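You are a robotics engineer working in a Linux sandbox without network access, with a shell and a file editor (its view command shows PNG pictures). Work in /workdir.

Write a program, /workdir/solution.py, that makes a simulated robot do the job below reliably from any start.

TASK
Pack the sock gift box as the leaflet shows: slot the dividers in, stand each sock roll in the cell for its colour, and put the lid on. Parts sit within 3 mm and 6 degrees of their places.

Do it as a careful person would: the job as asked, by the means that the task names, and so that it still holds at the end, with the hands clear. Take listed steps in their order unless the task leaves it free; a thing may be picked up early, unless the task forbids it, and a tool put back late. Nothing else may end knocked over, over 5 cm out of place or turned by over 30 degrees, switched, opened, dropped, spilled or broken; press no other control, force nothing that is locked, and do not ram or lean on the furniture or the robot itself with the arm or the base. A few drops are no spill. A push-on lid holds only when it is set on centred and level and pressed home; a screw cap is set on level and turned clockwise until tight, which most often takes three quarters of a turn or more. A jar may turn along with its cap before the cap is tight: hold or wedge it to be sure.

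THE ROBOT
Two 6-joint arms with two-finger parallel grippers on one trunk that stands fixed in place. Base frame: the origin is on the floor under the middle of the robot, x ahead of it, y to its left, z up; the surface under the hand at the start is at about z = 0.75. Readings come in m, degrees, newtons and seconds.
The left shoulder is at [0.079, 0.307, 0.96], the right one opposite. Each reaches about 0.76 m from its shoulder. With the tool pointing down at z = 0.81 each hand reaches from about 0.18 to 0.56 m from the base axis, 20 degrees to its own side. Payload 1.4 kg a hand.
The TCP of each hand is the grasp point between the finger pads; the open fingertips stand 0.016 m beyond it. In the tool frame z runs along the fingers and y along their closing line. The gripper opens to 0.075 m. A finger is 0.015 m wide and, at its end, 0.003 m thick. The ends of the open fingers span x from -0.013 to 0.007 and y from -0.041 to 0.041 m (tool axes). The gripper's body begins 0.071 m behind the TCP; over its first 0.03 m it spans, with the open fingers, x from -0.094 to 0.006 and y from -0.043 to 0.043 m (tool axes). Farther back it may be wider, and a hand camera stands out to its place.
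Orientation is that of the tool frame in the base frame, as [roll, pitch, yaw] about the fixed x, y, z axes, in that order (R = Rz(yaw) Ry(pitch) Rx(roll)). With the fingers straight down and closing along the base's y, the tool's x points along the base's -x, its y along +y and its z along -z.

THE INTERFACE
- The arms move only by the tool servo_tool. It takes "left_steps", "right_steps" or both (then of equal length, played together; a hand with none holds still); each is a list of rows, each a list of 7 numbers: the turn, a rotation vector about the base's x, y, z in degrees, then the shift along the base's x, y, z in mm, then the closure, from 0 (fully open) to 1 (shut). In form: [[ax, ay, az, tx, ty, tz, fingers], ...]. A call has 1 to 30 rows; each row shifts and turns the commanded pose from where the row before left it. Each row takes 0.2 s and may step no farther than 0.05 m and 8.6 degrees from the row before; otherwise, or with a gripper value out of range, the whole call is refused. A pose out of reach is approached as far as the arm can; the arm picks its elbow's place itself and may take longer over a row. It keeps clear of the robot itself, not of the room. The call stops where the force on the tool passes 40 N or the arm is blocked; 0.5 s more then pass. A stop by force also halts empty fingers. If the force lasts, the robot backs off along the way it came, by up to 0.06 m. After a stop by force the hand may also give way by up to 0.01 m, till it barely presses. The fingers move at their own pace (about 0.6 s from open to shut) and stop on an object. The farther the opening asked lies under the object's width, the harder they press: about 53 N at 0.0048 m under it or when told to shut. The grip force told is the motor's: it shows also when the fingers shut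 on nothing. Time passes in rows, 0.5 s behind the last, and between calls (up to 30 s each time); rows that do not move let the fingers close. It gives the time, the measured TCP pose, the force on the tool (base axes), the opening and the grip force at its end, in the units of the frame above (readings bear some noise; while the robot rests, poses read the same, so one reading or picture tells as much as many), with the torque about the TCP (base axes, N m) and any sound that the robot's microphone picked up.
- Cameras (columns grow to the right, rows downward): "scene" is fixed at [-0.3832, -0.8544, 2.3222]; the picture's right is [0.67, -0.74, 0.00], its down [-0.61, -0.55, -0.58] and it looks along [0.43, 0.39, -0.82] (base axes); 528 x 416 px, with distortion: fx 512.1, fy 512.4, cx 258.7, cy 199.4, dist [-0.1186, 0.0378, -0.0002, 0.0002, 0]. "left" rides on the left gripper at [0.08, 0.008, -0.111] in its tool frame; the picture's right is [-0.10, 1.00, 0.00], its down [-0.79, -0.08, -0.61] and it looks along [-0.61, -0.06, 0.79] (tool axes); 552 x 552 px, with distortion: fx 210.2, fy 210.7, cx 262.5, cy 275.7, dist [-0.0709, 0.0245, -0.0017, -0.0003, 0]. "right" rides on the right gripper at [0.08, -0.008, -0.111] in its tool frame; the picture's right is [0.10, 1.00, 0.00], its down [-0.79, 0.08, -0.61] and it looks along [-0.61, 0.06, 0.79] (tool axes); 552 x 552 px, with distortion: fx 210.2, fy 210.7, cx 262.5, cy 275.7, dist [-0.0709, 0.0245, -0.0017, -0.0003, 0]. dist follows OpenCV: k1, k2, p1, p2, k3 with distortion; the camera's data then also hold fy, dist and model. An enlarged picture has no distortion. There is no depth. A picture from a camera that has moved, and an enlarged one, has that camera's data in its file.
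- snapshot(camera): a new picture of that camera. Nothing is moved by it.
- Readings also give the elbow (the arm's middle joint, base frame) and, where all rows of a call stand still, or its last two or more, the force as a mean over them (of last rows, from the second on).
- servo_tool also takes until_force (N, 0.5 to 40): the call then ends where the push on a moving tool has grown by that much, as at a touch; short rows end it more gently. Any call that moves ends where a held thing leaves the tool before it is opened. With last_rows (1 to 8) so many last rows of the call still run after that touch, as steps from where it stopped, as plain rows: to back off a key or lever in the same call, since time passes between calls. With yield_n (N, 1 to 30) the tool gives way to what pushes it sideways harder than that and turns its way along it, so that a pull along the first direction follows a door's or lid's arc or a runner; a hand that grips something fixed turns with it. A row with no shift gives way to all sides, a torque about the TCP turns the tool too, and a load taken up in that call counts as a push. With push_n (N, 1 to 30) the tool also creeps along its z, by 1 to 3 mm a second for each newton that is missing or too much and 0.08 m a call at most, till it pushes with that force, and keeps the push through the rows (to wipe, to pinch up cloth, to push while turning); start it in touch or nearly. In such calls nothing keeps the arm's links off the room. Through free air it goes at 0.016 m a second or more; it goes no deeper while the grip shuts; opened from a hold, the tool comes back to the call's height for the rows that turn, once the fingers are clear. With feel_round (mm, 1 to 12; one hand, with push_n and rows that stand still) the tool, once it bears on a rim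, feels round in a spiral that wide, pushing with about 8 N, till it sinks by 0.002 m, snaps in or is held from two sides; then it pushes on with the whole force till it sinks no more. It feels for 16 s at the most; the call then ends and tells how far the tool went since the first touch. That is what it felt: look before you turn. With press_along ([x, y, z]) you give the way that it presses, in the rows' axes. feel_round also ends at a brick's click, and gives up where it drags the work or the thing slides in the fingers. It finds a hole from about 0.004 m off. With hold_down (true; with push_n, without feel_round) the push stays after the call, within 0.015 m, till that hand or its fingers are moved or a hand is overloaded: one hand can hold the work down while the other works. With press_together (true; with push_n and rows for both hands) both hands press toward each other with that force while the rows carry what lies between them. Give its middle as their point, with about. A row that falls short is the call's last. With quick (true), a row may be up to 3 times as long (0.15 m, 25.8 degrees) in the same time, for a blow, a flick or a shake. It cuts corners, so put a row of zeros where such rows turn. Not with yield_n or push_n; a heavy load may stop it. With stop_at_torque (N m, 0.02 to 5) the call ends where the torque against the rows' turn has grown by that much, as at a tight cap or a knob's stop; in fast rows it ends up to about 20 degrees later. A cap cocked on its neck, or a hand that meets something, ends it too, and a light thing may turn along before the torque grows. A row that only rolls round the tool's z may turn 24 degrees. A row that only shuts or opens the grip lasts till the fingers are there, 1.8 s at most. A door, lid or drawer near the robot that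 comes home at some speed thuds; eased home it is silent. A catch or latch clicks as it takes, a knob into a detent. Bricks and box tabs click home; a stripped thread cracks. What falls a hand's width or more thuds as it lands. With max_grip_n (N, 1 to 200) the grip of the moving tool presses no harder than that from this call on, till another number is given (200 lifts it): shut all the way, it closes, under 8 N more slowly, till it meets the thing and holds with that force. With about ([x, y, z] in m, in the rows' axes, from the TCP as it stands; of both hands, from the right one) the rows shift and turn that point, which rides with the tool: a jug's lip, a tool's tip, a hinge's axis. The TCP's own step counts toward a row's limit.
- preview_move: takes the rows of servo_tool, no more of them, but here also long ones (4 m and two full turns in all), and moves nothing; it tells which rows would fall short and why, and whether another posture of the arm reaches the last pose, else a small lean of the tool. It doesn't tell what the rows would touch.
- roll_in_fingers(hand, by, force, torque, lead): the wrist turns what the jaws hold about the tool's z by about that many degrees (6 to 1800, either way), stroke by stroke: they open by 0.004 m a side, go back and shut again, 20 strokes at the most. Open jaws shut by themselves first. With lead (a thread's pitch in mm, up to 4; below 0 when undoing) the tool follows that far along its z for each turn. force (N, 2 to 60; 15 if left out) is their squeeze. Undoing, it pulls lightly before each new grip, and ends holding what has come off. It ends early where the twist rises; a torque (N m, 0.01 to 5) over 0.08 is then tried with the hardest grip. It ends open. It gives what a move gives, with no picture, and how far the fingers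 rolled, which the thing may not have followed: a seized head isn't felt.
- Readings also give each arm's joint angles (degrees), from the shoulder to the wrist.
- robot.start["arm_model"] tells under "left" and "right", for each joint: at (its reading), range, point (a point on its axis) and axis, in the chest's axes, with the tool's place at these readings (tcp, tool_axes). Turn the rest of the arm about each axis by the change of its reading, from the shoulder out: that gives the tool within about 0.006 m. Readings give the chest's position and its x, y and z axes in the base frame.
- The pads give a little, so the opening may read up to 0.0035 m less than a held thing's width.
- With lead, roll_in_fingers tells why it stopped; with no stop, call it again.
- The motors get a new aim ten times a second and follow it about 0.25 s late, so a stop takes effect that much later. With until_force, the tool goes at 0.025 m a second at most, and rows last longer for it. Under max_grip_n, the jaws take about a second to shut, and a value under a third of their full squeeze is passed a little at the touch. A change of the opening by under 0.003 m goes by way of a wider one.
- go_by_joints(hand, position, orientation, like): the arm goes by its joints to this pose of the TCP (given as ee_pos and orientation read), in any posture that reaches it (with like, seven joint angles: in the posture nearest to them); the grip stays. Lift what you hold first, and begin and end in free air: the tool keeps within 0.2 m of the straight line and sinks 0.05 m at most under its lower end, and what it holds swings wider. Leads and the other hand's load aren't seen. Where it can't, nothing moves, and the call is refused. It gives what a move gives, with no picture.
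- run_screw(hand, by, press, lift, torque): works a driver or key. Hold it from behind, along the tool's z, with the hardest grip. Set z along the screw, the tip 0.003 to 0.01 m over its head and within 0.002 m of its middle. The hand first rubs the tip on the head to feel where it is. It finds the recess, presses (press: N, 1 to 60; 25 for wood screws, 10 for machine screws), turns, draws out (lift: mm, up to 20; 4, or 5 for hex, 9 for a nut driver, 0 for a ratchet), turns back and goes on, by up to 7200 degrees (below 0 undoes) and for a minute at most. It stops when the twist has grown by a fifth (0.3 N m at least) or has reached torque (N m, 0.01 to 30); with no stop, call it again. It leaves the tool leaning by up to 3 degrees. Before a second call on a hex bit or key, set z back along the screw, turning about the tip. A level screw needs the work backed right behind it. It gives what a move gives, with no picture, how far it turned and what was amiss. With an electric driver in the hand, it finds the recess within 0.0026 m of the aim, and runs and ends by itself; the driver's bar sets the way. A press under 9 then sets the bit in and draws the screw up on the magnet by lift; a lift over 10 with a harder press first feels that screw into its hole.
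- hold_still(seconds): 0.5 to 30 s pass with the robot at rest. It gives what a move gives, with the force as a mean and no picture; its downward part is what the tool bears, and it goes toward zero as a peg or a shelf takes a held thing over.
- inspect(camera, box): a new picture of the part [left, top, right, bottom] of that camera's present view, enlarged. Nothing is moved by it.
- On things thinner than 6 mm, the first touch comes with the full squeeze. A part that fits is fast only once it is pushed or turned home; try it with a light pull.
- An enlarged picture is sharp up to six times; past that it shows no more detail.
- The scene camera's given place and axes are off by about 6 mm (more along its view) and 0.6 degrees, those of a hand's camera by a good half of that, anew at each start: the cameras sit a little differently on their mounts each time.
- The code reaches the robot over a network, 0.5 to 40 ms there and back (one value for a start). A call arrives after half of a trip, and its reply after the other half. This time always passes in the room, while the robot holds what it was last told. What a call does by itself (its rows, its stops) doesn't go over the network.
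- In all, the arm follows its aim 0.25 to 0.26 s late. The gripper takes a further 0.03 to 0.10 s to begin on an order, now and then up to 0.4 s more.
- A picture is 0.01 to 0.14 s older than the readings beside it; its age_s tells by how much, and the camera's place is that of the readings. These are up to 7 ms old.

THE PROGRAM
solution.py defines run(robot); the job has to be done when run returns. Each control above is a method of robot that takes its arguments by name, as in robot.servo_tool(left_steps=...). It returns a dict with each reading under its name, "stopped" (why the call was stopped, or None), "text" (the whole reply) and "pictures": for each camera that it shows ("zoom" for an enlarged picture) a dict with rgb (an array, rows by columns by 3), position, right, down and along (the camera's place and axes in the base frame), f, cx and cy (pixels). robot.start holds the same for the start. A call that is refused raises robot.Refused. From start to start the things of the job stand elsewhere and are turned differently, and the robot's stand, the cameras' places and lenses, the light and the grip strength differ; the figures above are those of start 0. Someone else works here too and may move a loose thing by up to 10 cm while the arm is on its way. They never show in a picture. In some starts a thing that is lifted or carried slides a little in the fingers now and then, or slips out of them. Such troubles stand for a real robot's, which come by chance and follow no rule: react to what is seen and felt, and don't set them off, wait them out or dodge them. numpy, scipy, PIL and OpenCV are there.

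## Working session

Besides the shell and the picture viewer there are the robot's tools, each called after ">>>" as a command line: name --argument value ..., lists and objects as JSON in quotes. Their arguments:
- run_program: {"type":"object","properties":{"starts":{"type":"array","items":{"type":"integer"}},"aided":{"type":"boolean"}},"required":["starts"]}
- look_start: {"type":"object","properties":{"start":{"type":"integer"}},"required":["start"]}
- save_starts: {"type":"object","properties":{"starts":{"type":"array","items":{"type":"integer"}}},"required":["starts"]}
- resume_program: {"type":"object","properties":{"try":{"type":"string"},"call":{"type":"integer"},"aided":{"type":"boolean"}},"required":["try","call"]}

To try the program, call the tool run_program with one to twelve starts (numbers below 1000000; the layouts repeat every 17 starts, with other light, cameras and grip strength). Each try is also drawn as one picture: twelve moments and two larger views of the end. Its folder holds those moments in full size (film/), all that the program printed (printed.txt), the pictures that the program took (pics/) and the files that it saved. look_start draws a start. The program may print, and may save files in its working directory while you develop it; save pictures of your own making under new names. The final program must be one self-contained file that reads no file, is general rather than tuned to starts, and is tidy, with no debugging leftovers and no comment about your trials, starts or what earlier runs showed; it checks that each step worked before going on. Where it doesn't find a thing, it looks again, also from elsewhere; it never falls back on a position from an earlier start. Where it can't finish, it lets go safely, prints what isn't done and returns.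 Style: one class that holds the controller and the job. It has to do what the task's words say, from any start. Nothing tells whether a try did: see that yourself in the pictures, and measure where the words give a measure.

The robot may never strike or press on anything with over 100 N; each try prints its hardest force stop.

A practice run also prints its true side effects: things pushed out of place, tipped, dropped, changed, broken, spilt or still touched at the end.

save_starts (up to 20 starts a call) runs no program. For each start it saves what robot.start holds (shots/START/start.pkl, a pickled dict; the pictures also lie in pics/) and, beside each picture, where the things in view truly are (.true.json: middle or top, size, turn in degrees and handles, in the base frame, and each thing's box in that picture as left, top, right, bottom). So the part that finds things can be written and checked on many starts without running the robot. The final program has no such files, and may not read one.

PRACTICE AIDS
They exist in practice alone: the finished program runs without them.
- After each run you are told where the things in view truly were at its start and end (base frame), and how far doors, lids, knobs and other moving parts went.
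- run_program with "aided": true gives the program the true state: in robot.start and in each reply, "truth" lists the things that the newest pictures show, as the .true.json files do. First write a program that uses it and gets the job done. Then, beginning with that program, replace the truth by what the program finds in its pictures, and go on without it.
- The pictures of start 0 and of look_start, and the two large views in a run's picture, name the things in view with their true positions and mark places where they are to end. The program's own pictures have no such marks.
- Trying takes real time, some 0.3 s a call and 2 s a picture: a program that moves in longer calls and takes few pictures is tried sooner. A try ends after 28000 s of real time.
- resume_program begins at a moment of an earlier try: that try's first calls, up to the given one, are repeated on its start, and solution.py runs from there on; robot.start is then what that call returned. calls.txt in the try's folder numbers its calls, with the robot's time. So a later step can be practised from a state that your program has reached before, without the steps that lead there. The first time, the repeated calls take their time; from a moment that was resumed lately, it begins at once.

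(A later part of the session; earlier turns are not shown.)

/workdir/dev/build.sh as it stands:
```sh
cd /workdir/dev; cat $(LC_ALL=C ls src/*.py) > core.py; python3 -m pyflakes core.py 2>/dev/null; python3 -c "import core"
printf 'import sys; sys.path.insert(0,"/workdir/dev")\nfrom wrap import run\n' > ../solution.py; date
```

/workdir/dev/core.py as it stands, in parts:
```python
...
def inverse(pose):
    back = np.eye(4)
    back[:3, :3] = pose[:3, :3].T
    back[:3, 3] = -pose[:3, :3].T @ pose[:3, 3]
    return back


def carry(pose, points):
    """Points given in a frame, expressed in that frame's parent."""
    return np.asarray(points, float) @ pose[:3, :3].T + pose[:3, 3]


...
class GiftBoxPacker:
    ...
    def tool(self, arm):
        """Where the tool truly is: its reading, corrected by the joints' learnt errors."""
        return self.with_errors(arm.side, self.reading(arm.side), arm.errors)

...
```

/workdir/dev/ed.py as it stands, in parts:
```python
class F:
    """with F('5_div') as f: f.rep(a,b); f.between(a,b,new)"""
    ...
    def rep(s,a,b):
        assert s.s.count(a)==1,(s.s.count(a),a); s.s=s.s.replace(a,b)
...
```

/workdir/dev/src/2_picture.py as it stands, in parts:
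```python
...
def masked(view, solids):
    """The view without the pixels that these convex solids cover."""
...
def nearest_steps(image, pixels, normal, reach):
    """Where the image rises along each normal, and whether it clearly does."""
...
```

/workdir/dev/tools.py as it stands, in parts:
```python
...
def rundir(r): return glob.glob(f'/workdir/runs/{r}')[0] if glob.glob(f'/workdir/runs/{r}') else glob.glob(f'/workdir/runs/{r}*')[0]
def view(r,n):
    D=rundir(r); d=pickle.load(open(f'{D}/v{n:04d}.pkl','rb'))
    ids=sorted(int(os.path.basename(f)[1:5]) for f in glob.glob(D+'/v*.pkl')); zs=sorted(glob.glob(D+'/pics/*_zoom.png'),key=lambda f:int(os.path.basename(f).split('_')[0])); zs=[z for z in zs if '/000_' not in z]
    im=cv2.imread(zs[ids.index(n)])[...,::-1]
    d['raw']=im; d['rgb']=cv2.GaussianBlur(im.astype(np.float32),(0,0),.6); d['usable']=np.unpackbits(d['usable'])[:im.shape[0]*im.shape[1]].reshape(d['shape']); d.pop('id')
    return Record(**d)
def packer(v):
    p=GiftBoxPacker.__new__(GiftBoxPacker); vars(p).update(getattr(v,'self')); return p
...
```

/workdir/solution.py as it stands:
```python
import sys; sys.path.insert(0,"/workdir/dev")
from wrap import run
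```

```bash
cd /workdir; cat dev/src/5_div.py dev/src/2a_divsight.py; cat dev/wrap.py dev/tools.py dev/ed.py dev/lg
```

```text
    # ---------------------------------------------------------- the dividers

    def dividers_to_try(self, size):
        """The standing dividers of a size: those already seen, then those of one new view after another."""
        views = self.surveys(self.right, self.box[:2, 3] - (0, 300))
        while True:
            for divider in sorted(self.loose_dividers, key=lambda d: -d.merit - d.whole):
                if divider.size == size:
                    self.loose_dividers = [d for d in self.loose_dividers if d is not divider]
                    yield divider
            view = next(views, None)
            if view is None:
                return
            view = masked(view, [carry(self.box, block(BOX_OUTER, 0, RIM))])
            self.loose_dividers = spot_dividers(view, upright((450, -380, TRAY), 90), (270, 330),
                                                np.arange(-30, 31, 1.0), 30, 0.8)
            self.note("dividers", *[(d.size, d.pose[:2, 3], round(d.merit, 2), d.whole) for d in self.loose_dividers])

    def plan_divider(self, arm, divider, place):
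        """The grip, and the ways round for taking and placing, that suit the arm best."""
        shift = -7.0 if divider.size == SHORT else -20.0
        plans = []
        for tilt, take, lean, put in product(range(5, 36, 5), (0, 180), (0, 2, -2, 4, -4, 7, -7), (0, 180)):
            grip = hand_frame((shift, 0, DIVIDER_HEIGHT - 3 - 0.15 * tilt), 0, tilt)
            source = divider.pose @ upright((0, 0, 0), take)
            target = place @ upright((0, 0, 0), put)
            leaned = moved(grip, np.array([0, 0, 0, lean, 0, 0]))
            slack = self.slack(arm, source @ leaned, raised(source @ leaned, 40),
                               self.box @ target @ grip, raised(self.box @ target @ grip, 55))
            merit = min(slack, 7) + 0.02 * slack - 0.08 * abs(tilt - 10) - 0.4 * abs(lean)
            plans.append(Record(merit=merit, slack=slack, size=divider.size, grip=leaned,
                                held=inverse(grip), source=source, place=target))
        return max(plans, key=lambda plan: plan.merit)

    def take_divider(self, arm, plan):
        """Line the jaws up over a standing divider, grip it and lift it. Its pose in the hand, or None."""
        pose = plan.source
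        arm.width = 30
        self.travel(arm, raised(pose @ plan.grip, 40), 100)
        for attempt in range(6):
            view = self.look(arm, carry(pose, block((plan.size / 2 + 30, 20), 30, DIVIDER_HEIGHT)), 8)
            found = spot_dividers(view, pose, 16, np.arange(-4, 4.1, 0.5), 2, 0.55)
            self.note("hover", *[(d.size, offset(pose, d.pose), round(d.merit, 2)) for d in found])
            if not found or found[0].size != plan.size:
                return None
            still = length(offset(pose, found[0].pose)[:2]) < 3
            pose = found[0].pose
            if attempt and still:
                break
            self.settle(arm, raised(pose @ plan.grip, 27), 1.5)
        if not self.settle(arm, pose @ plan.grip):
            return None
        along, _, up, _, pitch, _ = offset(inverse(plan.grip), inverse(self.tool(arm)) @ pose)
        if not self.grasp(arm, (0.8, 5), 200):
            return None
        held = plan.held @ frame((along, 0, up), (0, pitch, 0))
        return self.held_divider(arm, plan.size, held, (0.1, 0.4, 0.1, 0.05, 0.1, 0.5), 0)

    def held_divider(self, arm, size, held, spread=(0.1, 0.04, 3, 0.05, 5, 0.04), beyond=2.2):
        """The divider's pose in the hand, measured anew if it has slid by more than `beyond`."""
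        tool = self.tool(arm)
        view = self.look(arm, carry(tool @ held, block((size / 4 + 12, 12), 0, DIVIDER_HEIGHT) - (size / 4, 0, 0)))
        found = fit_held_divider(view, size, tool @ held, spread)
        self.note("held", offset(tool @ held, found.pose), found.support, found.merit)
        if found.support > 0.4 and np.abs(offset(tool @ held, found.pose)).max() > beyond:
            held = inverse(tool) @ found.pose
        arm.load = carry(held, block((size / 2 + 2, 3.5), -2, DIVIDER_HEIGHT + 1))
        return held

    def insert_divider(self, arm, size, held, place):
        """Bring the held divider over its grooves and slide it down them. False if it was lost."""
        clear = RIM - FLOOR

        def lined_up(miss):
            along, across, _ = miss[:3] @ place[:3, :3]
            at_ends = abs(across) + abs(np.radians(miss[5])) * size / 2
            return at_ends < 1.0 and abs(along) < 1.0 and length(miss[3:5]) < 1.0 and miss[2] > -3

        for along, across in PROBES:
            box = self.reach_box(arm, raised(place, clear + 18) @ inverse(held), 100)
            if self.opening(arm) < 0.8:
                return False
            held = self.held_divider(arm, size, held)
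            aim = place @ frame((along, across, 0)) @ inverse(held)
            box = self.guide(arm, box, raised(aim, clear + 4), lined_up, 8.0)
            if box is not None:
                if self.slide_home(arm, box @ aim):
                    return True
                held = self.held_divider(arm, size, held)
                self.play(arm, [raised(box @ place, clear + 6) @ inverse(held)], stride=5.0)
                self.wiggle(arm, 2.5)
            self.lift(arm, 20)
        raise RuntimeError("a divider would not go into its grooves")

    def check_divider(self, arm, size, place):
        """How far each end of a slotted divider stands above its place; None if it isn't in its grooves.

        A doubtful view from one side is averaged with one from the other.
        """
        tool, views = self.tool(arm), []
        sides = [moved(raised(tool, 25), np.r_[s * 85 * tool[:3, 1], 0, 0, 0]) for s in (-1, 1)]
        for side in sorted(sides, key=lambda pose: length(pose[:2, 3] - self.box[:2, 3]) / 50
                           - min(self.slack(arm, pose), 8)):
            self.travel(arm, self.lookout(arm, *side[:2, 3], side[2, 3] - TABLE, 180 - lean_of(side),
                                          heading_of(side)), 100)
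            box = self.sight_box(arm)
            box = self.view_box(arm) if box is None else box
            view = self.look(arm, carry(box @ place, block((size / 2, 10), 20, DIVIDER_HEIGHT + 10)))
            found = fit(view, whiteness(view), partial(divider_edges, size=size), box @ place,
                        (0.5, 0.2, 4, 0.05, 2, 0.1), (6, 4, 2))
            self.note("seated", offset(box @ place, found.pose), found.support, found.count)
            if found.support > 0.35:
                views.append(carry(inverse(box @ place) @ found.pose, [(-size / 2, 0, 0), (size / 2, 0, 0)])[:, 2])
                if views[0].max() < 2:
                    break
        return np.mean(views, axis=0) if views else None

    def push_down(self, arm, spot, force):
        """Press on a spot, given as a pose in the box's frame, with the shut fingertips."""
        aims = [spot @ upright((0, 0, 0), turn) @ top_grip(tilt, 0)
                for tilt in (0, 10, 20, 30) for turn in (90, -90, 45, -45, 135, -135)]
        aim = max(aims, key=lambda pose: min(self.slack(arm, self.box @ pose, raised(self.box @ pose, 40)), 6))
        arm.width = 0
        self.travel(arm, raised(self.box @ aim, 25))
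        self.settle(arm, raised(self.box @ aim, 8))
        self.lower(arm, self.box @ aim)
        self.press(arm, force)
        self.lift(arm, 45)

    def seat_divider(self, arm, size, place):
        """See that a divider is down in its grooves, and press an end home that isn't."""
        for _ in range(4):
            ends = self.check_divider(arm, size, place)
            if ends is None:
                break
            if ends.max() < 2.5:
                return
            along = (size / 2 - 27) * (1 if ends[1] > ends[0] else -1)
            self.push_down(arm, place @ frame((along, 0, DIVIDER_HEIGHT + ends.max() / 2)), 8)
        raise RuntimeError("a divider doesn't sit in its grooves")

    def slot_divider(self, size, axis, line):
        arm = self.right
        place = upright((0, line, FLOOR)) if axis == 0 else upright((line, 0, FLOOR), 90)
        for divider in islice(self.dividers_to_try(size), 14):
            plan = self.plan_divider(arm, divider, place)
            self.note("plan", plan.slack, 180 - lean_of(plan.grip), heading_of(plan.source), heading_of(plan.place))
            held = self.take_divider(arm, plan) if plan.slack > 1 else None
            if held is not None and self.insert_divider(arm, size, held, plan.place):
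                self.let_go(arm, 24, 35)
                self.seat_divider(arm, size, plan.place)
                self.dividers_in.append((axis, line))
                return
            arm.load = None
        raise RuntimeError("no standing divider of the needed length could be taken")

def shade(view, image, pose, points):
    """The logarithm of the image at a part's points; NaN where they are out of sight."""
    pixels = project(view, carry(pose, points))
    return np.where(sample(view.usable, pixels, order=0), np.log(sample(image, pixels) + 10), np.nan)


def end_merits(view, image, size, pose, shifts):
    """For each shift along a divider, how plainly its evenly bright top ends where it should."""
    eye = eye_in(view, pose)
    ends = divider_ends(eye, size)
    spots = ends[:, :3] + shifts[:, None, None] * (1, 0, 0)
    outside, brink, inside = (np.array([shade(view, image, pose, spots + d * ends[:, 6:]) for d in depths])
                              for depths in ((-0.6, -1.4), (0.8, 1.6), np.arange(3, 14, 1.5)))
    lowest = np.fmin.reduce(inside)
    steps = (np.minimum(brink.min(axis=0), lowest) - outside.mean(axis=0)).clip(-0.3, None)
    uneven = (np.fmax.reduce(inside) - lowest - 0.08).clip(0, 0.3)
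    steep = (eye[2] - DIVIDER_HEIGHT) / length(eye - ends[:, :3])
    weights = steep ** 2 * np.where(np.abs(ends[:, 0]) > size / 2 - 5, 0.5, 0.17)
    return (0.35 * np.tanh(steps / 0.35) - uneven) * weights


def slide_divider(view, image, size, pose, span):
    """Slide a divider along its line to where the picture shows its bright top and its ends."""
    x = np.arange(-span - size / 2 - 24, span + size / 2 + 24, 0.5)
    middle, left, right = (shade(view, image, pose, np.outer(x, (1, 0, 0)) + (0, y, DIVIDER_HEIGHT))
                           for y in (0, 2.8, -2.8))
    ridge = np.nan_to_num(np.clip(middle - (left + right) / 2, 0, 0.16) / 0.08 - 1)
    shifts = np.arange(-span, span + 0.1, 0.25)
    beyond = np.abs(x - shifts[:, None]) - size / 2
    outside = (beyond > 4) & (beyond < 24)
    merit = ((beyond < 0) @ ridge - 3 * (outside @ ridge.clip(0))) * 0.5 / np.sqrt(size * SHORT)
    ends = end_merits(view, image, size, pose, shifts)
    merit += np.nansum(ends, axis=1)
    best = merit.argmax()
    return Record(size=size, pose=pose @ frame((shifts[best], 0, 0)), merit=merit[best],
                  whole=np.isfinite(ends[best, [1, -2]]).all())


def fit_held_divider(view, size, pose, spread):
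    """A divider in the jaws: its line from its top's edges, its shift from its near end."""
    image = cv2.GaussianBlur(whiteness(view), (0, 0), 0.9)
    line = fit(view, 2.2 * image, partial(divider_sides, size=size), pose, spread, (9, 6, 4, 3))
    shifts = np.arange(-16, 16.1, 0.25)
    merit = np.nansum(end_merits(view, image, size, line.pose, shifts), axis=1) - 0.006 * np.abs(shifts)
    return Record(pose=line.pose @ frame((shifts[merit.argmax()], 0, 0)), support=line.support, merit=merit.max())


def has_dark_side(view, image, pose):
    """Whether a bright line has a divider's darker face under it, as far as the eye can tell."""
    eye = eye_in(view, pose)
    top, high, low = (shade(view, image, pose, np.linspace((-70, 0, z), (70, 0, z), 40))
                      for z in (DIVIDER_HEIGHT, 26, 14))
    darker = top - np.maximum(high, low)
    return abs(eye[1]) < eye[2] / 6 or (darker > 0.2).sum() > 3 * (darker < 0.2).sum()


def spot_dividers(view, guess, span, turns, keep, least):
    """The dividers that stand within `span` of a guess."""
    image = whiteness(view)
    spread = (0.3, 4, 0.05, 0.02, 0.02, 2)
    model = partial(divider_edges, size=SHORT)
    candidates = []
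    for _, start in search(view, image, model, guess, span, turns, 1.0, blur=0.9, keep=keep):
        line = fit(view, 1.6 * image, model, start, spread, (4, 3, 2))
        for size in (LONG, SHORT) if line.support > 0.5 else ():
            pose = slide_divider(view, image, size, line.pose, 60).pose
            result = fit(view, 1.6 * image, partial(divider_edges, size=size), pose, spread, (3, 2))
            divider = slide_divider(view, image, size, result.pose, 4)
            if divider.merit > least and result.support > 0.6 and has_dark_side(view, image, divider.pose):
                candidates.append(divider)
    found = []
    for divider in sorted(candidates, key=lambda d: -d.merit):
        if all((np.abs(offset(other.pose, divider.pose)[:2]) > (150, 12)).any() for other in found):
            found.append(divider)
    return found


"""dev wrapper: logs to log.txt, saves every view (v###.pkl) and the packer's state (s###.pkl) for resume"""
import sys, pickle, traceback, os, numpy as np, cv2, time, types
import core
from core import *
np.set_printoptions(precision=1,suppress=True,linewidth=200)
LOG=None
def log(*a):
    print(*map(fmt,a),file=LOG,flush=True)
def fmt(x): return str(round(float(x),2)) if isinstance(x,(float,np.floating)) else '('+' '.join(map(fmt,x))+')' if isinstance(x,tuple) else str(x)
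def short(t): return f"{t['name'].replace(' sock roll','').replace(' divider','')} {[round(c*1000) for c in t['centre']]} y{t['yaw']:.0f} t{t['tilt']}"
class Spy:
    def __init__(s,robot): s.r=robot; s.start=robot.start; s.Refused=robot.Refused; s.n=0; s.seen=set(); s.truth=None; s.clock=0
    def __getattr__(s,name):
        def call(**kw):
            r=getattr(s.r,name)(**kw); s.n+=1
            if name=='servo_tool':
                h='left' if 'left_steps' in kw else 'right'; s.clock=r['clock']; rows=np.array(kw[h+'_steps'])
                known=('left_','right_','chest','clock','left joints','right joints')
                extra=[l for l in r['text'].split('\n') if not l.startswith(known)]
                log(f'  #{s.n} t{r["clock"]} {h[0]} n{len(rows)} d',rows[:,3:6].sum(0),'at',np.array(r[h+'_ee_pos'])*1000,'F',r[h+'_force'],'op',r[h+'_opening']*1000,'g',r[h+'_grip_force'],*(['STOP',r['stopped']] if r['stopped'] else []),*(['TEXT']+extra if extra else []))
            if r.get('truth'):
                s.truth=r['truth']; new=[short(t) for t in r['truth'] if short(t) not in s.seen]; s.seen|=set(new)
                if new: log(f'  #{s.n} TRUE','; '.join(new))
            return r
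        return call
_fit=core.fit; FITS=[]
def fit2(view,image,model,prior,spread,*a,**k):
    r=_fit(view,image,model,prior,spread,*a,**k)
    if hasattr(view,'id'):
        px,_,vis=trace(view,r.pose,model(eye_in(view,r.pose)))
        with open(f'v{view.id:04d}.fits','ab') as f: pickle.dump((getattr(model,'func',model).__name__,px[vis].astype(np.float32),r.support,r.count),f)
    return r
core.fit=fit2
class Dev(core.GiftBoxPacker):
    def note(s,*a): log(f'#{s.robot.n}',*a)
    def look(s,arm,*a,**k):
        v=super().look(arm,*a,**k); v.id=s.robot.n
        d={**vars(v),'rgb':None,'usable':np.packbits(v.usable),'shape':v.usable.shape,'truth':s.robot.truth,'by':sys._getframe(1).f_code.co_name,'side':arm and arm.side,'self':s.snap()}
        pickle.dump(d,open(f'v{v.id:04d}.pkl','wb')); log(f'  #{v.id} look',d['by'],d['side'],'f',round(v.focal)); return v
    def snap(s): return {k:({a:b for a,b in v.items() if a not in('pictures','text','arm_model')} if k=='state' else v) for k,v in vars(s).items() if k!='robot'}
def traced(name):
    def f(s,*a,**k):
        log(f'#{s.robot.n} >>',name,*[getattr(x,'side',None) or getattr(x,'colour',None) or (x if np.isscalar(x) else '.') for x in a])
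        pickle.dump(s.snap(),open(f's{s.robot.n:04d}.pkl','wb'))
        return getattr(core.GiftBoxPacker,name)(s,*a,**k)
    return f
for n in dir(core.GiftBoxPacker):
    if n.split('_')[0] in("carry","seat","push","slot",'find','take','insert','calibrate','fill','put','close','press','check','rescue','reseat','stand'): setattr(Dev,n,traced(n))
def run(robot,body=None,state=None):
    global LOG
    LOG=open('log.txt','w'); t=time.time(); spy=Spy(robot)
    if state:
        d=os.path.dirname(state); spy.start={**pickle.load(open(d+'/start.pkl','rb')),**{k:v for k,v in robot.start.items() if k!='pictures'}}
    pickle.dump(spy.start,open('start.pkl','wb'))
    p=Dev(spy)
    if state: vars(p).update(pickle.load(open(state,'rb')))
    try: (body or Dev.run)(p)
    except Exception: log(traceback.format_exc()); print(traceback.format_exc()[-300:])
    log('END',spy.n,'calls',spy.clock,'s; real',round(time.time()-t))
import pickle,glob,os,sys,cv2,numpy as np
from core import *
np.set_printoptions(precision=2,suppress=True,linewidth=200)
def rundir(r): return glob.glob(f'/workdir/runs/{r}')[0] if glob.glob(f'/workdir/runs/{r}') else glob.glob(f'/workdir/runs/{r}*')[0]
def view(r,n):
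    D=rundir(r); d=pickle.load(open(f'{D}/v{n:04d}.pkl','rb'))
    ids=sorted(int(os.path.basename(f)[1:5]) for f in glob.glob(D+'/v*.pkl')); zs=sorted(glob.glob(D+'/pics/*_zoom.png'),key=lambda f:int(os.path.basename(f).split('_')[0])); zs=[z for z in zs if '/000_' not in z]
    im=cv2.imread(zs[ids.index(n)])[...,::-1]
    d['raw']=im; d['rgb']=cv2.GaussianBlur(im.astype(np.float32),(0,0),.6); d['usable']=np.unpackbits(d['usable'])[:im.shape[0]*im.shape[1]].reshape(d['shape']); d.pop('id')
    return Record(**d)
def packer(v):
    p=GiftBoxPacker.__new__(GiftBoxPacker); vars(p).update(getattr(v,'self')); return p
def views(r,by=None):
    for f in sorted(glob.glob(rundir(r)+'/v*.pkl')):
        if by is None or pickle.load(open(f,'rb'))['by'] in by: yield int(f[-8:-4])
def dots(im,px,c=(255,0,0)):
    for u in px: cv2.circle(im,tuple(np.clip(np.rint(u*16),-1e6,1e6).astype(int)),14,c,-1,cv2.LINE_AA,4)
def sheet(L,cols=3,sc=1,out='/workdir/dev/a.png'):
    h=max(a.shape[0] for a in L); w=max(a.shape[1] for a in L); P=[]
    for a in L:
        b=np.zeros((h,w,3),np.uint8); b[:a.shape[0],:a.shape[1]]=a if a.ndim==3 else a[...,None]; P.append(cv2.resize(b,None,fx=sc,fy=sc,interpolation=cv2.INTER_AREA))
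    cols=min(cols,len(P))
    while len(P)%cols: P.append(np.zeros_like(P[0]))
    cv2.imwrite(out,np.vstack([np.hstack(P[i:i+cols]) for i in range(0,len(P),cols)])[...,::-1])
if __name__=='__main__':  # tools.py run cols scale n n n : views with their best fits
    r=sys.argv[1]; L=[]
    for n in map(int,sys.argv[4:]):
        v=view(r,n); im=v.raw.copy(); F=[]
        if os.path.exists(f'{rundir(r)}/v{n:04d}.fits'):
            with open(f'{rundir(r)}/v{n:04d}.fits','rb') as f:
                while f.peek(1): F.append(pickle.load(f))
        cv2.drawContours(im,cv2.findContours(v.usable,cv2.RETR_LIST,cv2.CHAIN_APPROX_SIMPLE)[0],-1,(0,120,255),1); txt=f'{n} {v.by}'
        for k,name in enumerate(sorted({f[0] for f in F}-{'box_outline'})):
            G=sorted([f for f in F if f[0]==name],key=lambda f:-f[2]*f[3])
            for g in (G[:1] if name[:3] in('box','fin','lid') else G): dots(im,g[1],[(255,0,0),(255,0,255),(0,255,255)][k%3])
            txt+=f' {name[:3]} {G[0][2]:.2f}/{G[0][3]}'
        cv2.putText(im,txt,(4,20),0,.65,(0,0,0),4); cv2.putText(im,txt,(4,20),0,.65,(255,255,0),1); L.append(im)
    sheet(L,int(sys.argv[2]),float(sys.argv[3]))
class F:
    """with F('5_div') as f: f.rep(a,b); f.between(a,b,new)"""
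    def __init__(s,n): s.p=f'/workdir/dev/src/{n}.py'
    def __enter__(s): s.s=open(s.p).read(); return s
    def __exit__(s,t,*a):
        if t is None: open(s.p,'w').write(s.s)
    def rep(s,a,b):
        assert s.s.count(a)==1,(s.s.count(a),a); s.s=s.s.replace(a,b)
    def between(s,a,b,new):
        i=s.s.index(a); j=s.s.index(b,i+1) if b else len(s.s); s.s=s.s[:i]+new+s.s[j:]
#!/usr/bin/env python3
# lg RUN [from to] [-v]: compact log (notes only; -v: moves and truth too)
import sys,re,glob
a=[x for x in sys.argv[1:] if x[0]!='-']; v='-v' in sys.argv; t='-t' in sys.argv
D=(glob.glob(f'/workdir/runs/{a[0]}') or glob.glob(f'/workdir/runs/{a[0]}*'))[0]; lo,hi=(int(a[1]),int(a[2])) if len(a)>1 else (0,1e9); n=0
for l in open(D+'/log.txt'):
    m=re.match(r'\s*#(\d+)',l)
    if m: n=int(m[1])
    if not lo<=n<=hi or ' look ' in l: continue
    if l[0]==' ' and m and not(v or 'STOP' in l or 'TEXT' in l or (t and 'TRUE' in l)): continue
    if re.match(r'#\d+ (box|track|guide) ',l) and not(v or '-g' in sys.argv): continue
    l=re.sub(r' doubt.*','',l)
    print(re.sub(r'\s+',' ',l).replace('[ ','[').replace(' ]',']').replace(', ',',')[:230])
```

```bash
cd /workdir; cat dev/sc.py dev/evalbox.py; ls runs | tail -30; df -h . | tail -1; du -sh runs
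```

```text
import sys,glob,re,numpy as np
# final true offsets (aided logs) and step counts
for D in sorted(glob.glob(f'/workdir/runs/{sys.argv[1]}*'),key=lambda d:int(d.split('start')[-1].split('_')[0])):
    L=open(D+'/log.txt').read(); c=lambda k:len(re.findall(k,L))
    s=f"{D.split('/')[-1]} takeDiv {c('>> take_divider')} caught {c(' caught ')} push {c('>> push_down')} carry {c('>> carry_roll')} put {c('>> put_roll')} find {c('>> find_rolls')}/{c('>> find_box')} lid {c('>> take_lid')} stops {c('STOP')} text {c('TEXT')} {(re.findall('END.*',L) or [''])[0]}"
    import pickle; V=sorted(glob.glob(D+'/v*.pkl')); T=None
    for f in V[::-1][:150]:
        t=pickle.load(open(f,'rb'))['truth']
        if t and (T is None or len(t)>len(T)) and any(x['name']=='gift box' for x in t): T=t
        if T and len(T)==16: break
    print(s)
    if T:
        b=[x for x in T if x['name']=='gift box'][0]; c0=np.array(b['centre'][:2])*1000; a=np.radians(b['yaw']+90); R=np.array([[np.cos(a),np.sin(a)],[-np.sin(a),np.cos(a)]]); o=[]
        for x in T:
            q=R@(np.array(x['centre'][:2])*1000-c0)
            if 'roll' in x['name'] and abs(q[0])<80 and abs(q[1])<105: q-=np.round((q-(0,25.5))/51)*51+(0,25.5); o.append(f"{x['name'][:4]}({q[0]:.1f},{q[1]:.1f})")
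        print('    yaw',b['yaw'],*o)
from tools import *
import re
def truth_rel(T,name,near):
    b=[x for x in T if x['name']=='gift box'][0]
    D=[x for x in T if 'divider' in x['name']]
    B=upright((*np.array(b['centre'][:2])*1000,750),b['yaw']+90)
    R=[carry(inverse(B),np.array(x['centre'])*1000) for x in T if name in x['name']]
    r=min(R,key=lambda r:length(r-near)); return r if length(r-near)<9 else None
if __name__=='__main__':
  S=[]
  for s in (19,21,23,24,30,32,33):
    r=f'013_start{s}'; L=open(rundir(r)+'/log.txt').read(); first=int(re.search(r'#(\d+) >> fill_cells',L)[1]); tr=[int(n) for n in re.findall(r'^#(\d+) track',L,re.M)]
    for n in map(int,re.findall(r'^#(\d+) stood',L,re.M)):
        for k,m in enumerate([t for t in tr if t<n][-2:]):
            v=view(r,m); p=packer(v); a=p.arms[v.side]
            if a.load is None or m<first: continue
            c=carry(p.tool(a),a.load.mean(0)); t=truth_rel(v.truth,'roll',carry(inverse(p.box),c))
            if t is None: continue
            v=masked(v,[carry(p.tool(a),a.load)]); S.append(Record(r=r,n=m,k=k,p=p,c=c,t=t,hd=heading_of(p.tool(a)),v=Record(rgb=v.rgb.min(2,keepdims=True).astype(np.float16),usable=v.usable,pose=v.pose,focal=v.focal,centre=v.centre),side=v.side))
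  pickle.dump(S,open('/tmp/put.pkl','wb')); print(len(S))
007_start8
008_start0
008_start5
008_start8
009_start0
009_start8
010_start0
010_start13
010_start5
010_start8
011_start13
011_start2
011_start5
011_start7
012_start1
012_start13
012_start2
012_start3
012_start5
012_start7
013_start18
013_start19
013_start21
013_start23
013_start24
013_start25
013_start27
013_start30
013_start32
013_start33
/dev/vda        252G  4.2G   77G   6% /
2.5G	runs
```

```bash
cd /workdir/dev; cat > e.py <<'EOF'
from ed import F
with F('2_picture') as f:
    f.rep(", start=None, play=0.0):",", start=None):")
    f.rep("""the part's own axes, and `play` how far an edge may lie from the model's.
    The result tells what share of the edges in sight were found (support),
    how many (count), and the pose's remaining doubt.""","""the part's own axes. The result tells what share of the edges in sight were
    found (support), how many (count), and the pose's remaining doubt.""")
    f.rep("""        loose = np.maximum(1, play * view.focal / carry(inverse(view.pose) @ pose, points)[:, 2:])
        target, found = nearest_steps(image, pixels[visible], normal * loose, reach)
        normal = normal / loose
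""","""        target, found = nearest_steps(image, pixels[visible], normal, reach)
""")
EOF
python3 e.py; bash build.sh; for s in 21 24 32 33; do echo == $s; n=$(grep -m1 '>> close_box' ../runs/013_start$s/log.txt | sed 's/#\([0-9]*\).*/\1/'); ./lg 013_start$s $n 9999 | grep -v '^#[0-9]* under' | cut -c1-140; done; ls ../runs/013_start21 | grep -v '^[vs][0-9]'; ls ../runs/013_start21/film
```

```text
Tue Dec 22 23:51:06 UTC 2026
== 21
#1281 judged pink [-0.4 2.4 -1.5 1.4 -0.3 -0.] 
#1281 >> close_box 
#1282 >> stand_by 
#1284 plan 5.2 40.0 
#1284 >> take_lid right . 
#1286 hover [0.5 7.6 1.1 0.2 -0.1 0.3] 
#1292 hover [0.2 -0.4 -0.1 0.2 -0. 0.1] 
#1301 held [-1.3 -0.3 0.4 -0.1 0.2 -0.1] 40.0 
#1301 >> put_lid right . . . 
#1303 lid [-17.8 -11.8 57. -1.6 3.2 -1.8] 
#1304 lid [-13.4 -9.6 60.9 -1.3 2.5 -1.8] 
#1306 lid [9.1 2.4 68.4 0.5 -1.4 -0.5] 
#1308 lid [2.8 -0.7 59.5 -0.3 -0.5 -0.4] 
#1310 lid [0. 1.2 50.5 0. -0.1 0.1] 
#1312 lid [0.1 1.2 49.6 -0. -0.2 0.1] 
#1314 lid [-3.8 0.4 48.4 -0.1 -0. 0.2] 
#1316 lid [-2.8 -0.5 47.3 -0.2 0.1 0.1] 
#1318 lid [-0.8 -0.9 47.4 0.1 0.2 -0.] 
#1320 lid [3.2 0.9 48.2 0.4 0.3 0.1] 
#1322 lid [2.7 -1.1 46.2 -0. 0.1 -0.1] 
#1324 lid [-3.5 0.4 46.2 -0.1 0.2 0.1] 
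#1326 lid [-2.3 1.5 48.3 0.1 0.2 0.1] 
#1328 lid [-2.1 1.3 48.4 0.1 0.2 0.2] 
#1330 lid [3.6 -0.1 50. 0. -0.2 0.1] 
#1332 lid [3.4 -0.4 49.6 -0.1 -0.1 0.] 
#1336 caught 21.23 
#1340 lid [-2.3 -3.8 70.5 -0.7 1.5 0.3] 
#1341 lid [-2.4 -3.7 70.5 -0.7 1.5 0.3] 
#1343 lid [0.8 -1.3 66.3 -0.2 0.2 0.3] 
#1345 lid [0.5 -0.8 59.1 -0.1 0.2 0.1] 
#1347 lid [-4.5 -1.1 49.9 -0. 0.2 0.] 
#1349 lid [-5.4 -1.9 46.1 -0.3 0.7 0.] 
#1351 lid [2. 0.7 48.6 0. -0. 0.1] 
#1353 lid [2.5 0.6 48.7 0. -0.1 0.] 
#1355 lid [0.5 -0.3 46.9 -0.1 0.1 0.1] 
#1358 caught 21.28 
#1362 lid [-3.6 -2.9 69.8 -0.8 1.1 0.2] 
#1363 lid [-3.6 -2.9 69.8 -0.8 1.1 0.3] 
#1365 lid [0.8 -0.3 66.1 -0.2 -0. 0.2] 
#1367 lid [2. -1.4 57.4 0. 0.2 -0.1] 
#1369 lid [1.6 -2.3 50.2 -0.2 0.1 -0.2] 
#1371 lid [2. -1.1 50.5 0.2 0.1 -0.1] 
#1373 lid [1.8 -1.4 49.4 0.1 0.2 -0.2] 
#1375 lid [1.8 -1.4 49.3 0. 0.2 -0.1] 
#1377 lid [1.7 0.9 49.4 -0.1 -0. 0.3] 
#1379 lid [2.4 1.9 49.3 0.2 -0.1 0.2] 
#1381 lid [1.4 1.2 48. 0.2 -0. 0.2] 
#1383 lid [1.2 0.1 47.6 -0.2 0.1 0.2] 
#1386 caught 21.22 
#1390 lid [-4.2 -4.9 72.7 -0.9 1.6 0.] 
#1391 lid [-4.2 -5. 72.6 -1. 1.6 -0.] 
#1393 lid [-2.6 -3.6 67.9 -0.2 0.3 -0.] 
#1395 lid [-2.8 0.9 58.6 0. 0.3 0.2] 
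#1397 lid [-5.5 0.7 51.1 -0.1 0. -0.] 
#1399 lid [-5. 1.5 49.9 0. 0.1 0.1] 
#1401 lid [-4. -0.3 47.9 -0.2 0.2 0.1] 
#1403 lid [1.6 0. 49.1 0. -0.3 -0.] 
#1405 lid [0.6 -0.4 48.3 -0. -0.1 -0.] 
#1407 lid [0.7 -0.6 48.2 -0.1 -0.2 -0.1] 
#1409 lid [-3.4 -1.5 46.4 -0.2 0.1 -0.1] 
#1411 lid [-4.2 -0.5 46.8 -0. 0.2 0.] 
#1413 lid [-2.7 0.1 47.5 -0. -0.2 -0.] 
#1415 lid [-3.1 1.5 47.5 0.3 -0. 0.3] 
#1417 lid [-2.6 1.1 47.8 0.4 0. 0.1] 
#1419 lid [1.9 0.9 49.6 0.3 0. -0.1] 
#1428 home 0.67 
#1428 >> press right 8 
#1429 pressed [-0.8 -1.5 -1. -0.2 0.2 0.1] [-0.8,-0.3,6.6] 
#1433 >> seat_lid right . . 
#1434 lid [-2. -0.9 22.7 -0.2 0.1 0.1] 
END 1436 calls 1335.7 s; real 2031 
== 24
#1015 judged blue [-0.1 0.9 -2.8 0.4 0.6 -0.] 
#1015 >> close_box 
#1016 >> stand_by 
#1018 plan 6.4 28.0 
#1018 >> take_lid right . 
#1020 hover [-3.8 4.1 -1.7 -0.3 0.2 0.5] 
#1023 hover [-0.2 0.6 0.6 0. 0. 0.2] 
#1032 held [1. 0.9 2. 0.5 -0.2 0.] 40.7 
#1032 >> put_lid right . . . 
#1034 lid [-1.2 -4.9 71.8 -0.6 0.9 0.1] 
#1035 lid [-1.2 -5. 71.7 -0.6 0.9 0.1] 
#1037 lid [0.1 -0.2 67.4 0.2 -0.2 -0.1] 
#1039 lid [-0.4 0.7 60.1 0.3 -0.4 0.] 
#1041 lid [-0.5 0.7 51.4 0. -0.2 0.] 
#1043 lid [-1.3 -0.4 49. -0.3 0.1 0.] 
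#1045 lid [-1.3 -0.4 48.9 -0.3 0.1 0.] 
#1047 lid [0.7 2.1 49.5 0.2 -0.3 0.] 
#1049 lid [-0.7 0. 48. -0.1 -0.1 0.] 
#1059 home -0.37 
#1059 >> press right 8 
#1060 pressed [-0.8 -0.7 -0.5 -0.2 0.1 0.1] [-0.8,-1.2,5.7] 
#1064 >> seat_lid right . . 
#1065 lid [0.7 -1. 22.1 -0.1 0.1 -0.2] 
END 1067 calls 1012.4 s; real 1580 
== 32
#903 judged red [0.5 2. -1.7 -0.4 0.3 -0.] 
#903 >> close_box 
#904 >> stand_by 
#906 plan 7.0 22.0 
#906 >> take_lid right . 
#908 hover [-3.2 3.3 -1.2 -0.2 0. 0.] 
#912 hover [-0.1 0.4 0. 0.1 -0. 0.1] 
#920 held [0.1 -0.5 2.2 0.4 0.2 -0.1] 40.6 
#920 >> put_lid right . . . 
#922 lid [-2.6 -2.3 70.9 -1.2 1.1 0.1] 
#923 lid [-2.8 -2. 71.1 -1.1 1.1 0.1] 
#925 lid [0.1 0.6 65. 0.1 -0.4 -0.] 
#927 lid [-0.1 1.3 59.5 0.3 -0.4 0.] 
#929 lid [-0.1 1.3 52.4 0.1 -0.1 0.] 
#931 lid [-0.3 0.1 50.1 -0. -0.1 -0.1] 
#940 home 0.17 
#940 >> press right 8 
#941 pressed [-1. 0. -0.7 -0.2 0.1 0.2] [-0.4,-0.8,6.2] 
#945 >> seat_lid right . . 
#946 lid [0.5 -0.2 22.3 -0.1 0.1 0.2] 
END 948 calls 949.4 s; real 1462 
== 33
#953 judged green [0.1 1.6 -1.6 0.1 0. 0.] 
#953 >> close_box 
#954 >> stand_by 
#956 plan 7.0 22.0 
#956 >> take_lid right . 
#958 hover [-1.1 3.2 -0.7 -0.5 -0.2 0.5] 
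#961 hover [-0.4 0.7 0.4 0.1 -0. 0.] 
#973 held [0.5 -0.2 0.1 0.3 -0. 0.] 40.6 
#973 >> put_lid right . . . 
#975 lid [1.1 -2.5 63.4 -0.4 1.1 0.4] 
#976 lid [1. -2.3 63.5 -0.5 1.1 0.3] 
#978 lid [1.2 -0.8 55.9 -0.2 0. -0.2] 
#980 lid [0.7 0.3 51.5 0.1 -0.4 -0.1] 
#986 caught 14.0 
#990 lid [-0.7 -2. 59.9 -1.2 1.3 0.2] 
#991 lid [-0.6 -2. 59.8 -1.3 1.2 0.2] 
#993 lid [1.2 -0.3 55.5 -0.3 0.3 0.2] 
#995 lid [-0.5 -0.2 51.3 0.3 0.1 0.2] 
#1002 caught 12.93 
#1008 eased 4.86 -5.41 
#1008 home -5.41 
#1008 >> press right 8 
#1009 pressed [0. -0.9 -1.1 -0.4 0.1 0.1] [1.1,0.2,5.6] 
#1013 >> seat_lid right . . 
#1014 lid [3.8 -1.2 16.2 -0. 0.2 -0.2] 
END 1016 calls 1007.9 s; real 1580 
calls.txt
film
film.png
log.txt
pics
printed.txt
solution.py
start.pkl
00_0s.png
01_52s.png
02_90s.png
03_148s.png
04_231s.png
05_320s.png
06_488s.png
07_634s.png
08_784s.png
09_964s.png
10_1126s.png
11_1336s.png
```

View /workdir/runs/013_start33/film.png

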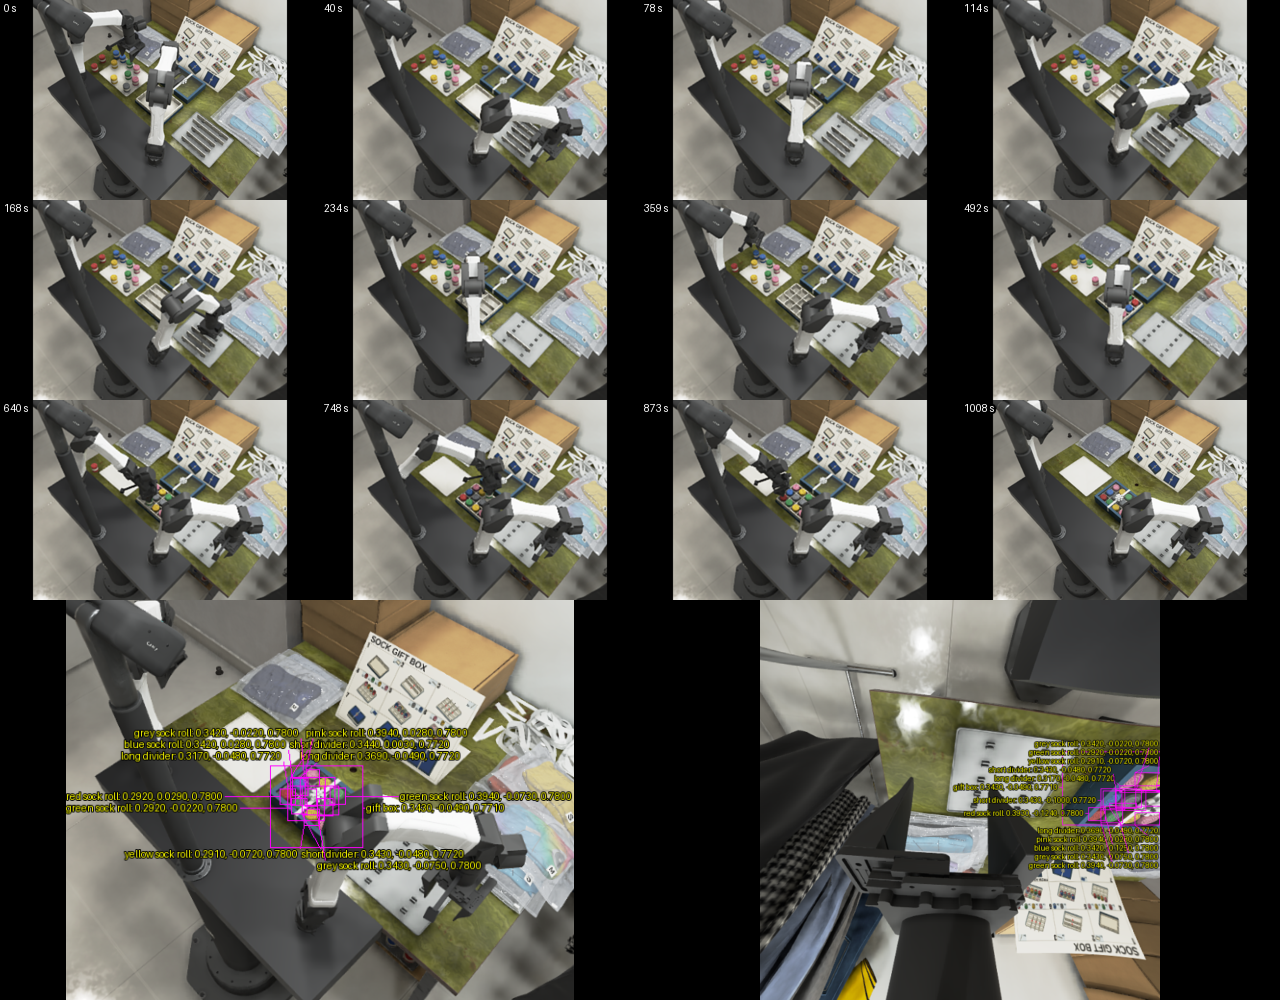

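```bash
cd /workdir/dev; ./lg 013_start33 950 1016 -g | grep -v guide | cut -c1-150; rm -f a.png; python3 tools.py 013_start33 3 0.75 956 980 1014
```

```text
#950 judged green [0.7 1.8 -1.8 -0. -0.1 -0.] 
#951 judged blue [-0.9 0.8 -1.8 0.3 0. 0.] 
#952 judged red [-0.1 1.2 -1.6 0.2 0. -0.] 
#953 judged green [0.1 1.6 -1.6 0.1 0. 0.] 
#953 >> close_box 
#954 >> stand_by 
#956 box [-6. 6.1 4.2 0.3 0.3 -0.] 0.76 86 [0.3 0.3 0.5 0.2 0.2 0.1] 
#956 plan 7.0 22.0 
#956 >> take_lid right . 
#958 hover [-1.1 3.2 -0.7 -0.5 -0.2 0.5] 
#961 hover [-0.4 0.7 0.4 0.1 -0. 0.] 
#973 held [0.5 -0.2 0.1 0.3 -0. 0.] 40.6 
#973 >> put_lid right . . . 
#975 under [-0. -0.1 0. 0. -0. -0.] 0.89 51 
#975 lid [1.1 -2.5 63.4 -0.4 1.1 0.4] 
#976 under [0. 0. 0. -0. -0. 0.] 0.89 51 
#976 lid [1. -2.3 63.5 -0.5 1.1 0.3] 
#978 under [-0. -0.1 0. -0. -0. 0.] 0.89 50 
#978 lid [1.2 -0.8 55.9 -0.2 0. -0.2] 
#980 under [-0.1 -0. -0. -0. -0. -0.] 0.89 50 
#980 lid [0.7 0.3 51.5 0.1 -0.4 -0.1] 
#986 caught 14.0 
#990 under [0.3 0.4 -0. 0. 0. -0.] 0.95 53 
#990 lid [-0.7 -2. 59.9 -1.2 1.3 0.2] 
#991 under [-0. -0. 0. -0. -0. 0.] 0.95 53 
#991 lid [-0.6 -2. 59.8 -1.3 1.2 0.2] 
#993 under [-0. 0. -0. -0. -0. 0.] 0.89 50 
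#993 lid [1.2 -0.3 55.5 -0.3 0.3 0.2] 
#995 under [-0.1 -0. 0. 0. 0. -0.] 0.91 51 
#995 lid [-0.5 -0.2 51.3 0.3 0.1 0.2] 
#1002 caught 12.93 
#1008 eased 4.86 -5.41 
#1008 home -5.41 
#1008 >> press right 8 
#1009 pressed [0. -0.9 -1.1 -0.4 0.1 0.1] [1.1,0.2,5.6] 
#1013 >> seat_lid right . . 
#1014 lid [3.8 -1.2 16.2 -0. 0.2 -0.2] 
END 1016 calls 1007.9 s; real 1580 
```

View /workdir/dev/a.png

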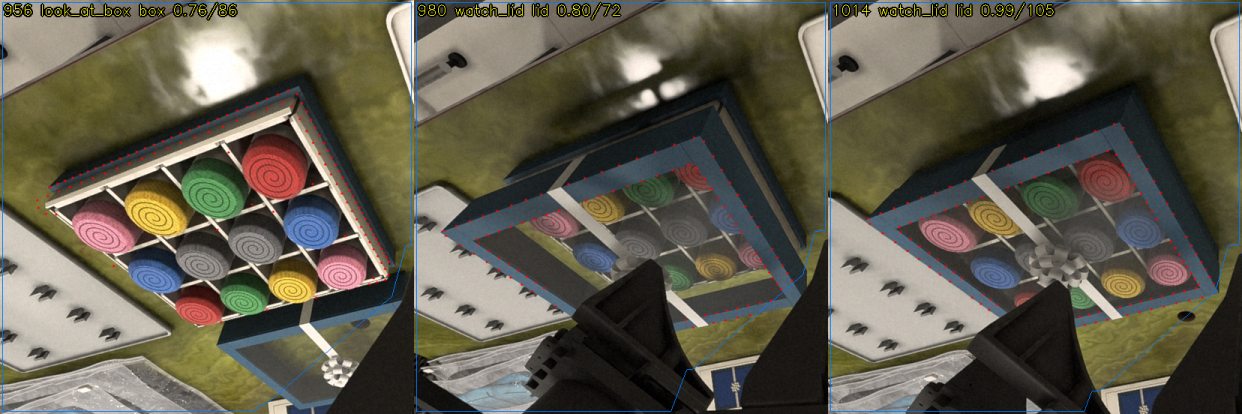

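```bash
cd /workdir/dev; cat > t.py <<'EOF'
from tools import *
import re,time
S=[]
for s in (19,21,23,24,25,30,32,33):
    r=f'013_start{s}'; L=open(rundir(r)+'/log.txt').read()
    M=re.findall(r'^#(\d+) (box|track) \[(.*?)\] (\S+) (\d+)',L,re.M)
    su=np.array([float(m[3]) for m in M]); print(s,len(M),np.histogram(su,[0,.6,.7,.8,.85,.9,.95,1.01])[0])
    for m in M:
        if float(m[3])<0.88 and int(m[4])>20:
            v=view(r,int(m[0])); p=packer(v); a=p.arms[v.side]
            if p.box is None or not a.sighted: continue
            if a.load is not None: v=masked(v,[carry(p.tool(a),a.load)])
            S.append(Record(r=r,n=int(m[0]),kind=m[1],sup=float(m[3]),cnt=int(m[4]),p=p,v=Record(rgb=v.rgb.min(2,keepdims=True).astype(np.float16),usable=v.usable,pose=v.pose,focal=v.focal,centre=v.centre)))
pickle.dump(S,open('/tmp/low.pkl','wb')); print(len(S))
EOF
time python3 t.py
```

```text
19 109 [ 0  0  0  6  7 14 82]
21 175 [  0   0   5   1   2  50 117]
23 93 [ 0  0  0  5  5 12 71]
24 143 [ 0  0  0  1  9 37 96]
25 51 [ 5  1  2  0  1 17 25]
30 99 [ 1  2  2 12  8 20 54]
32 123 [  2   0   0   1   4  15 101]
33 133 [ 0  0 14 10  7 17 85]
94
real	0m3.278s
user	0m3.141s
sys	0m0.210s
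```

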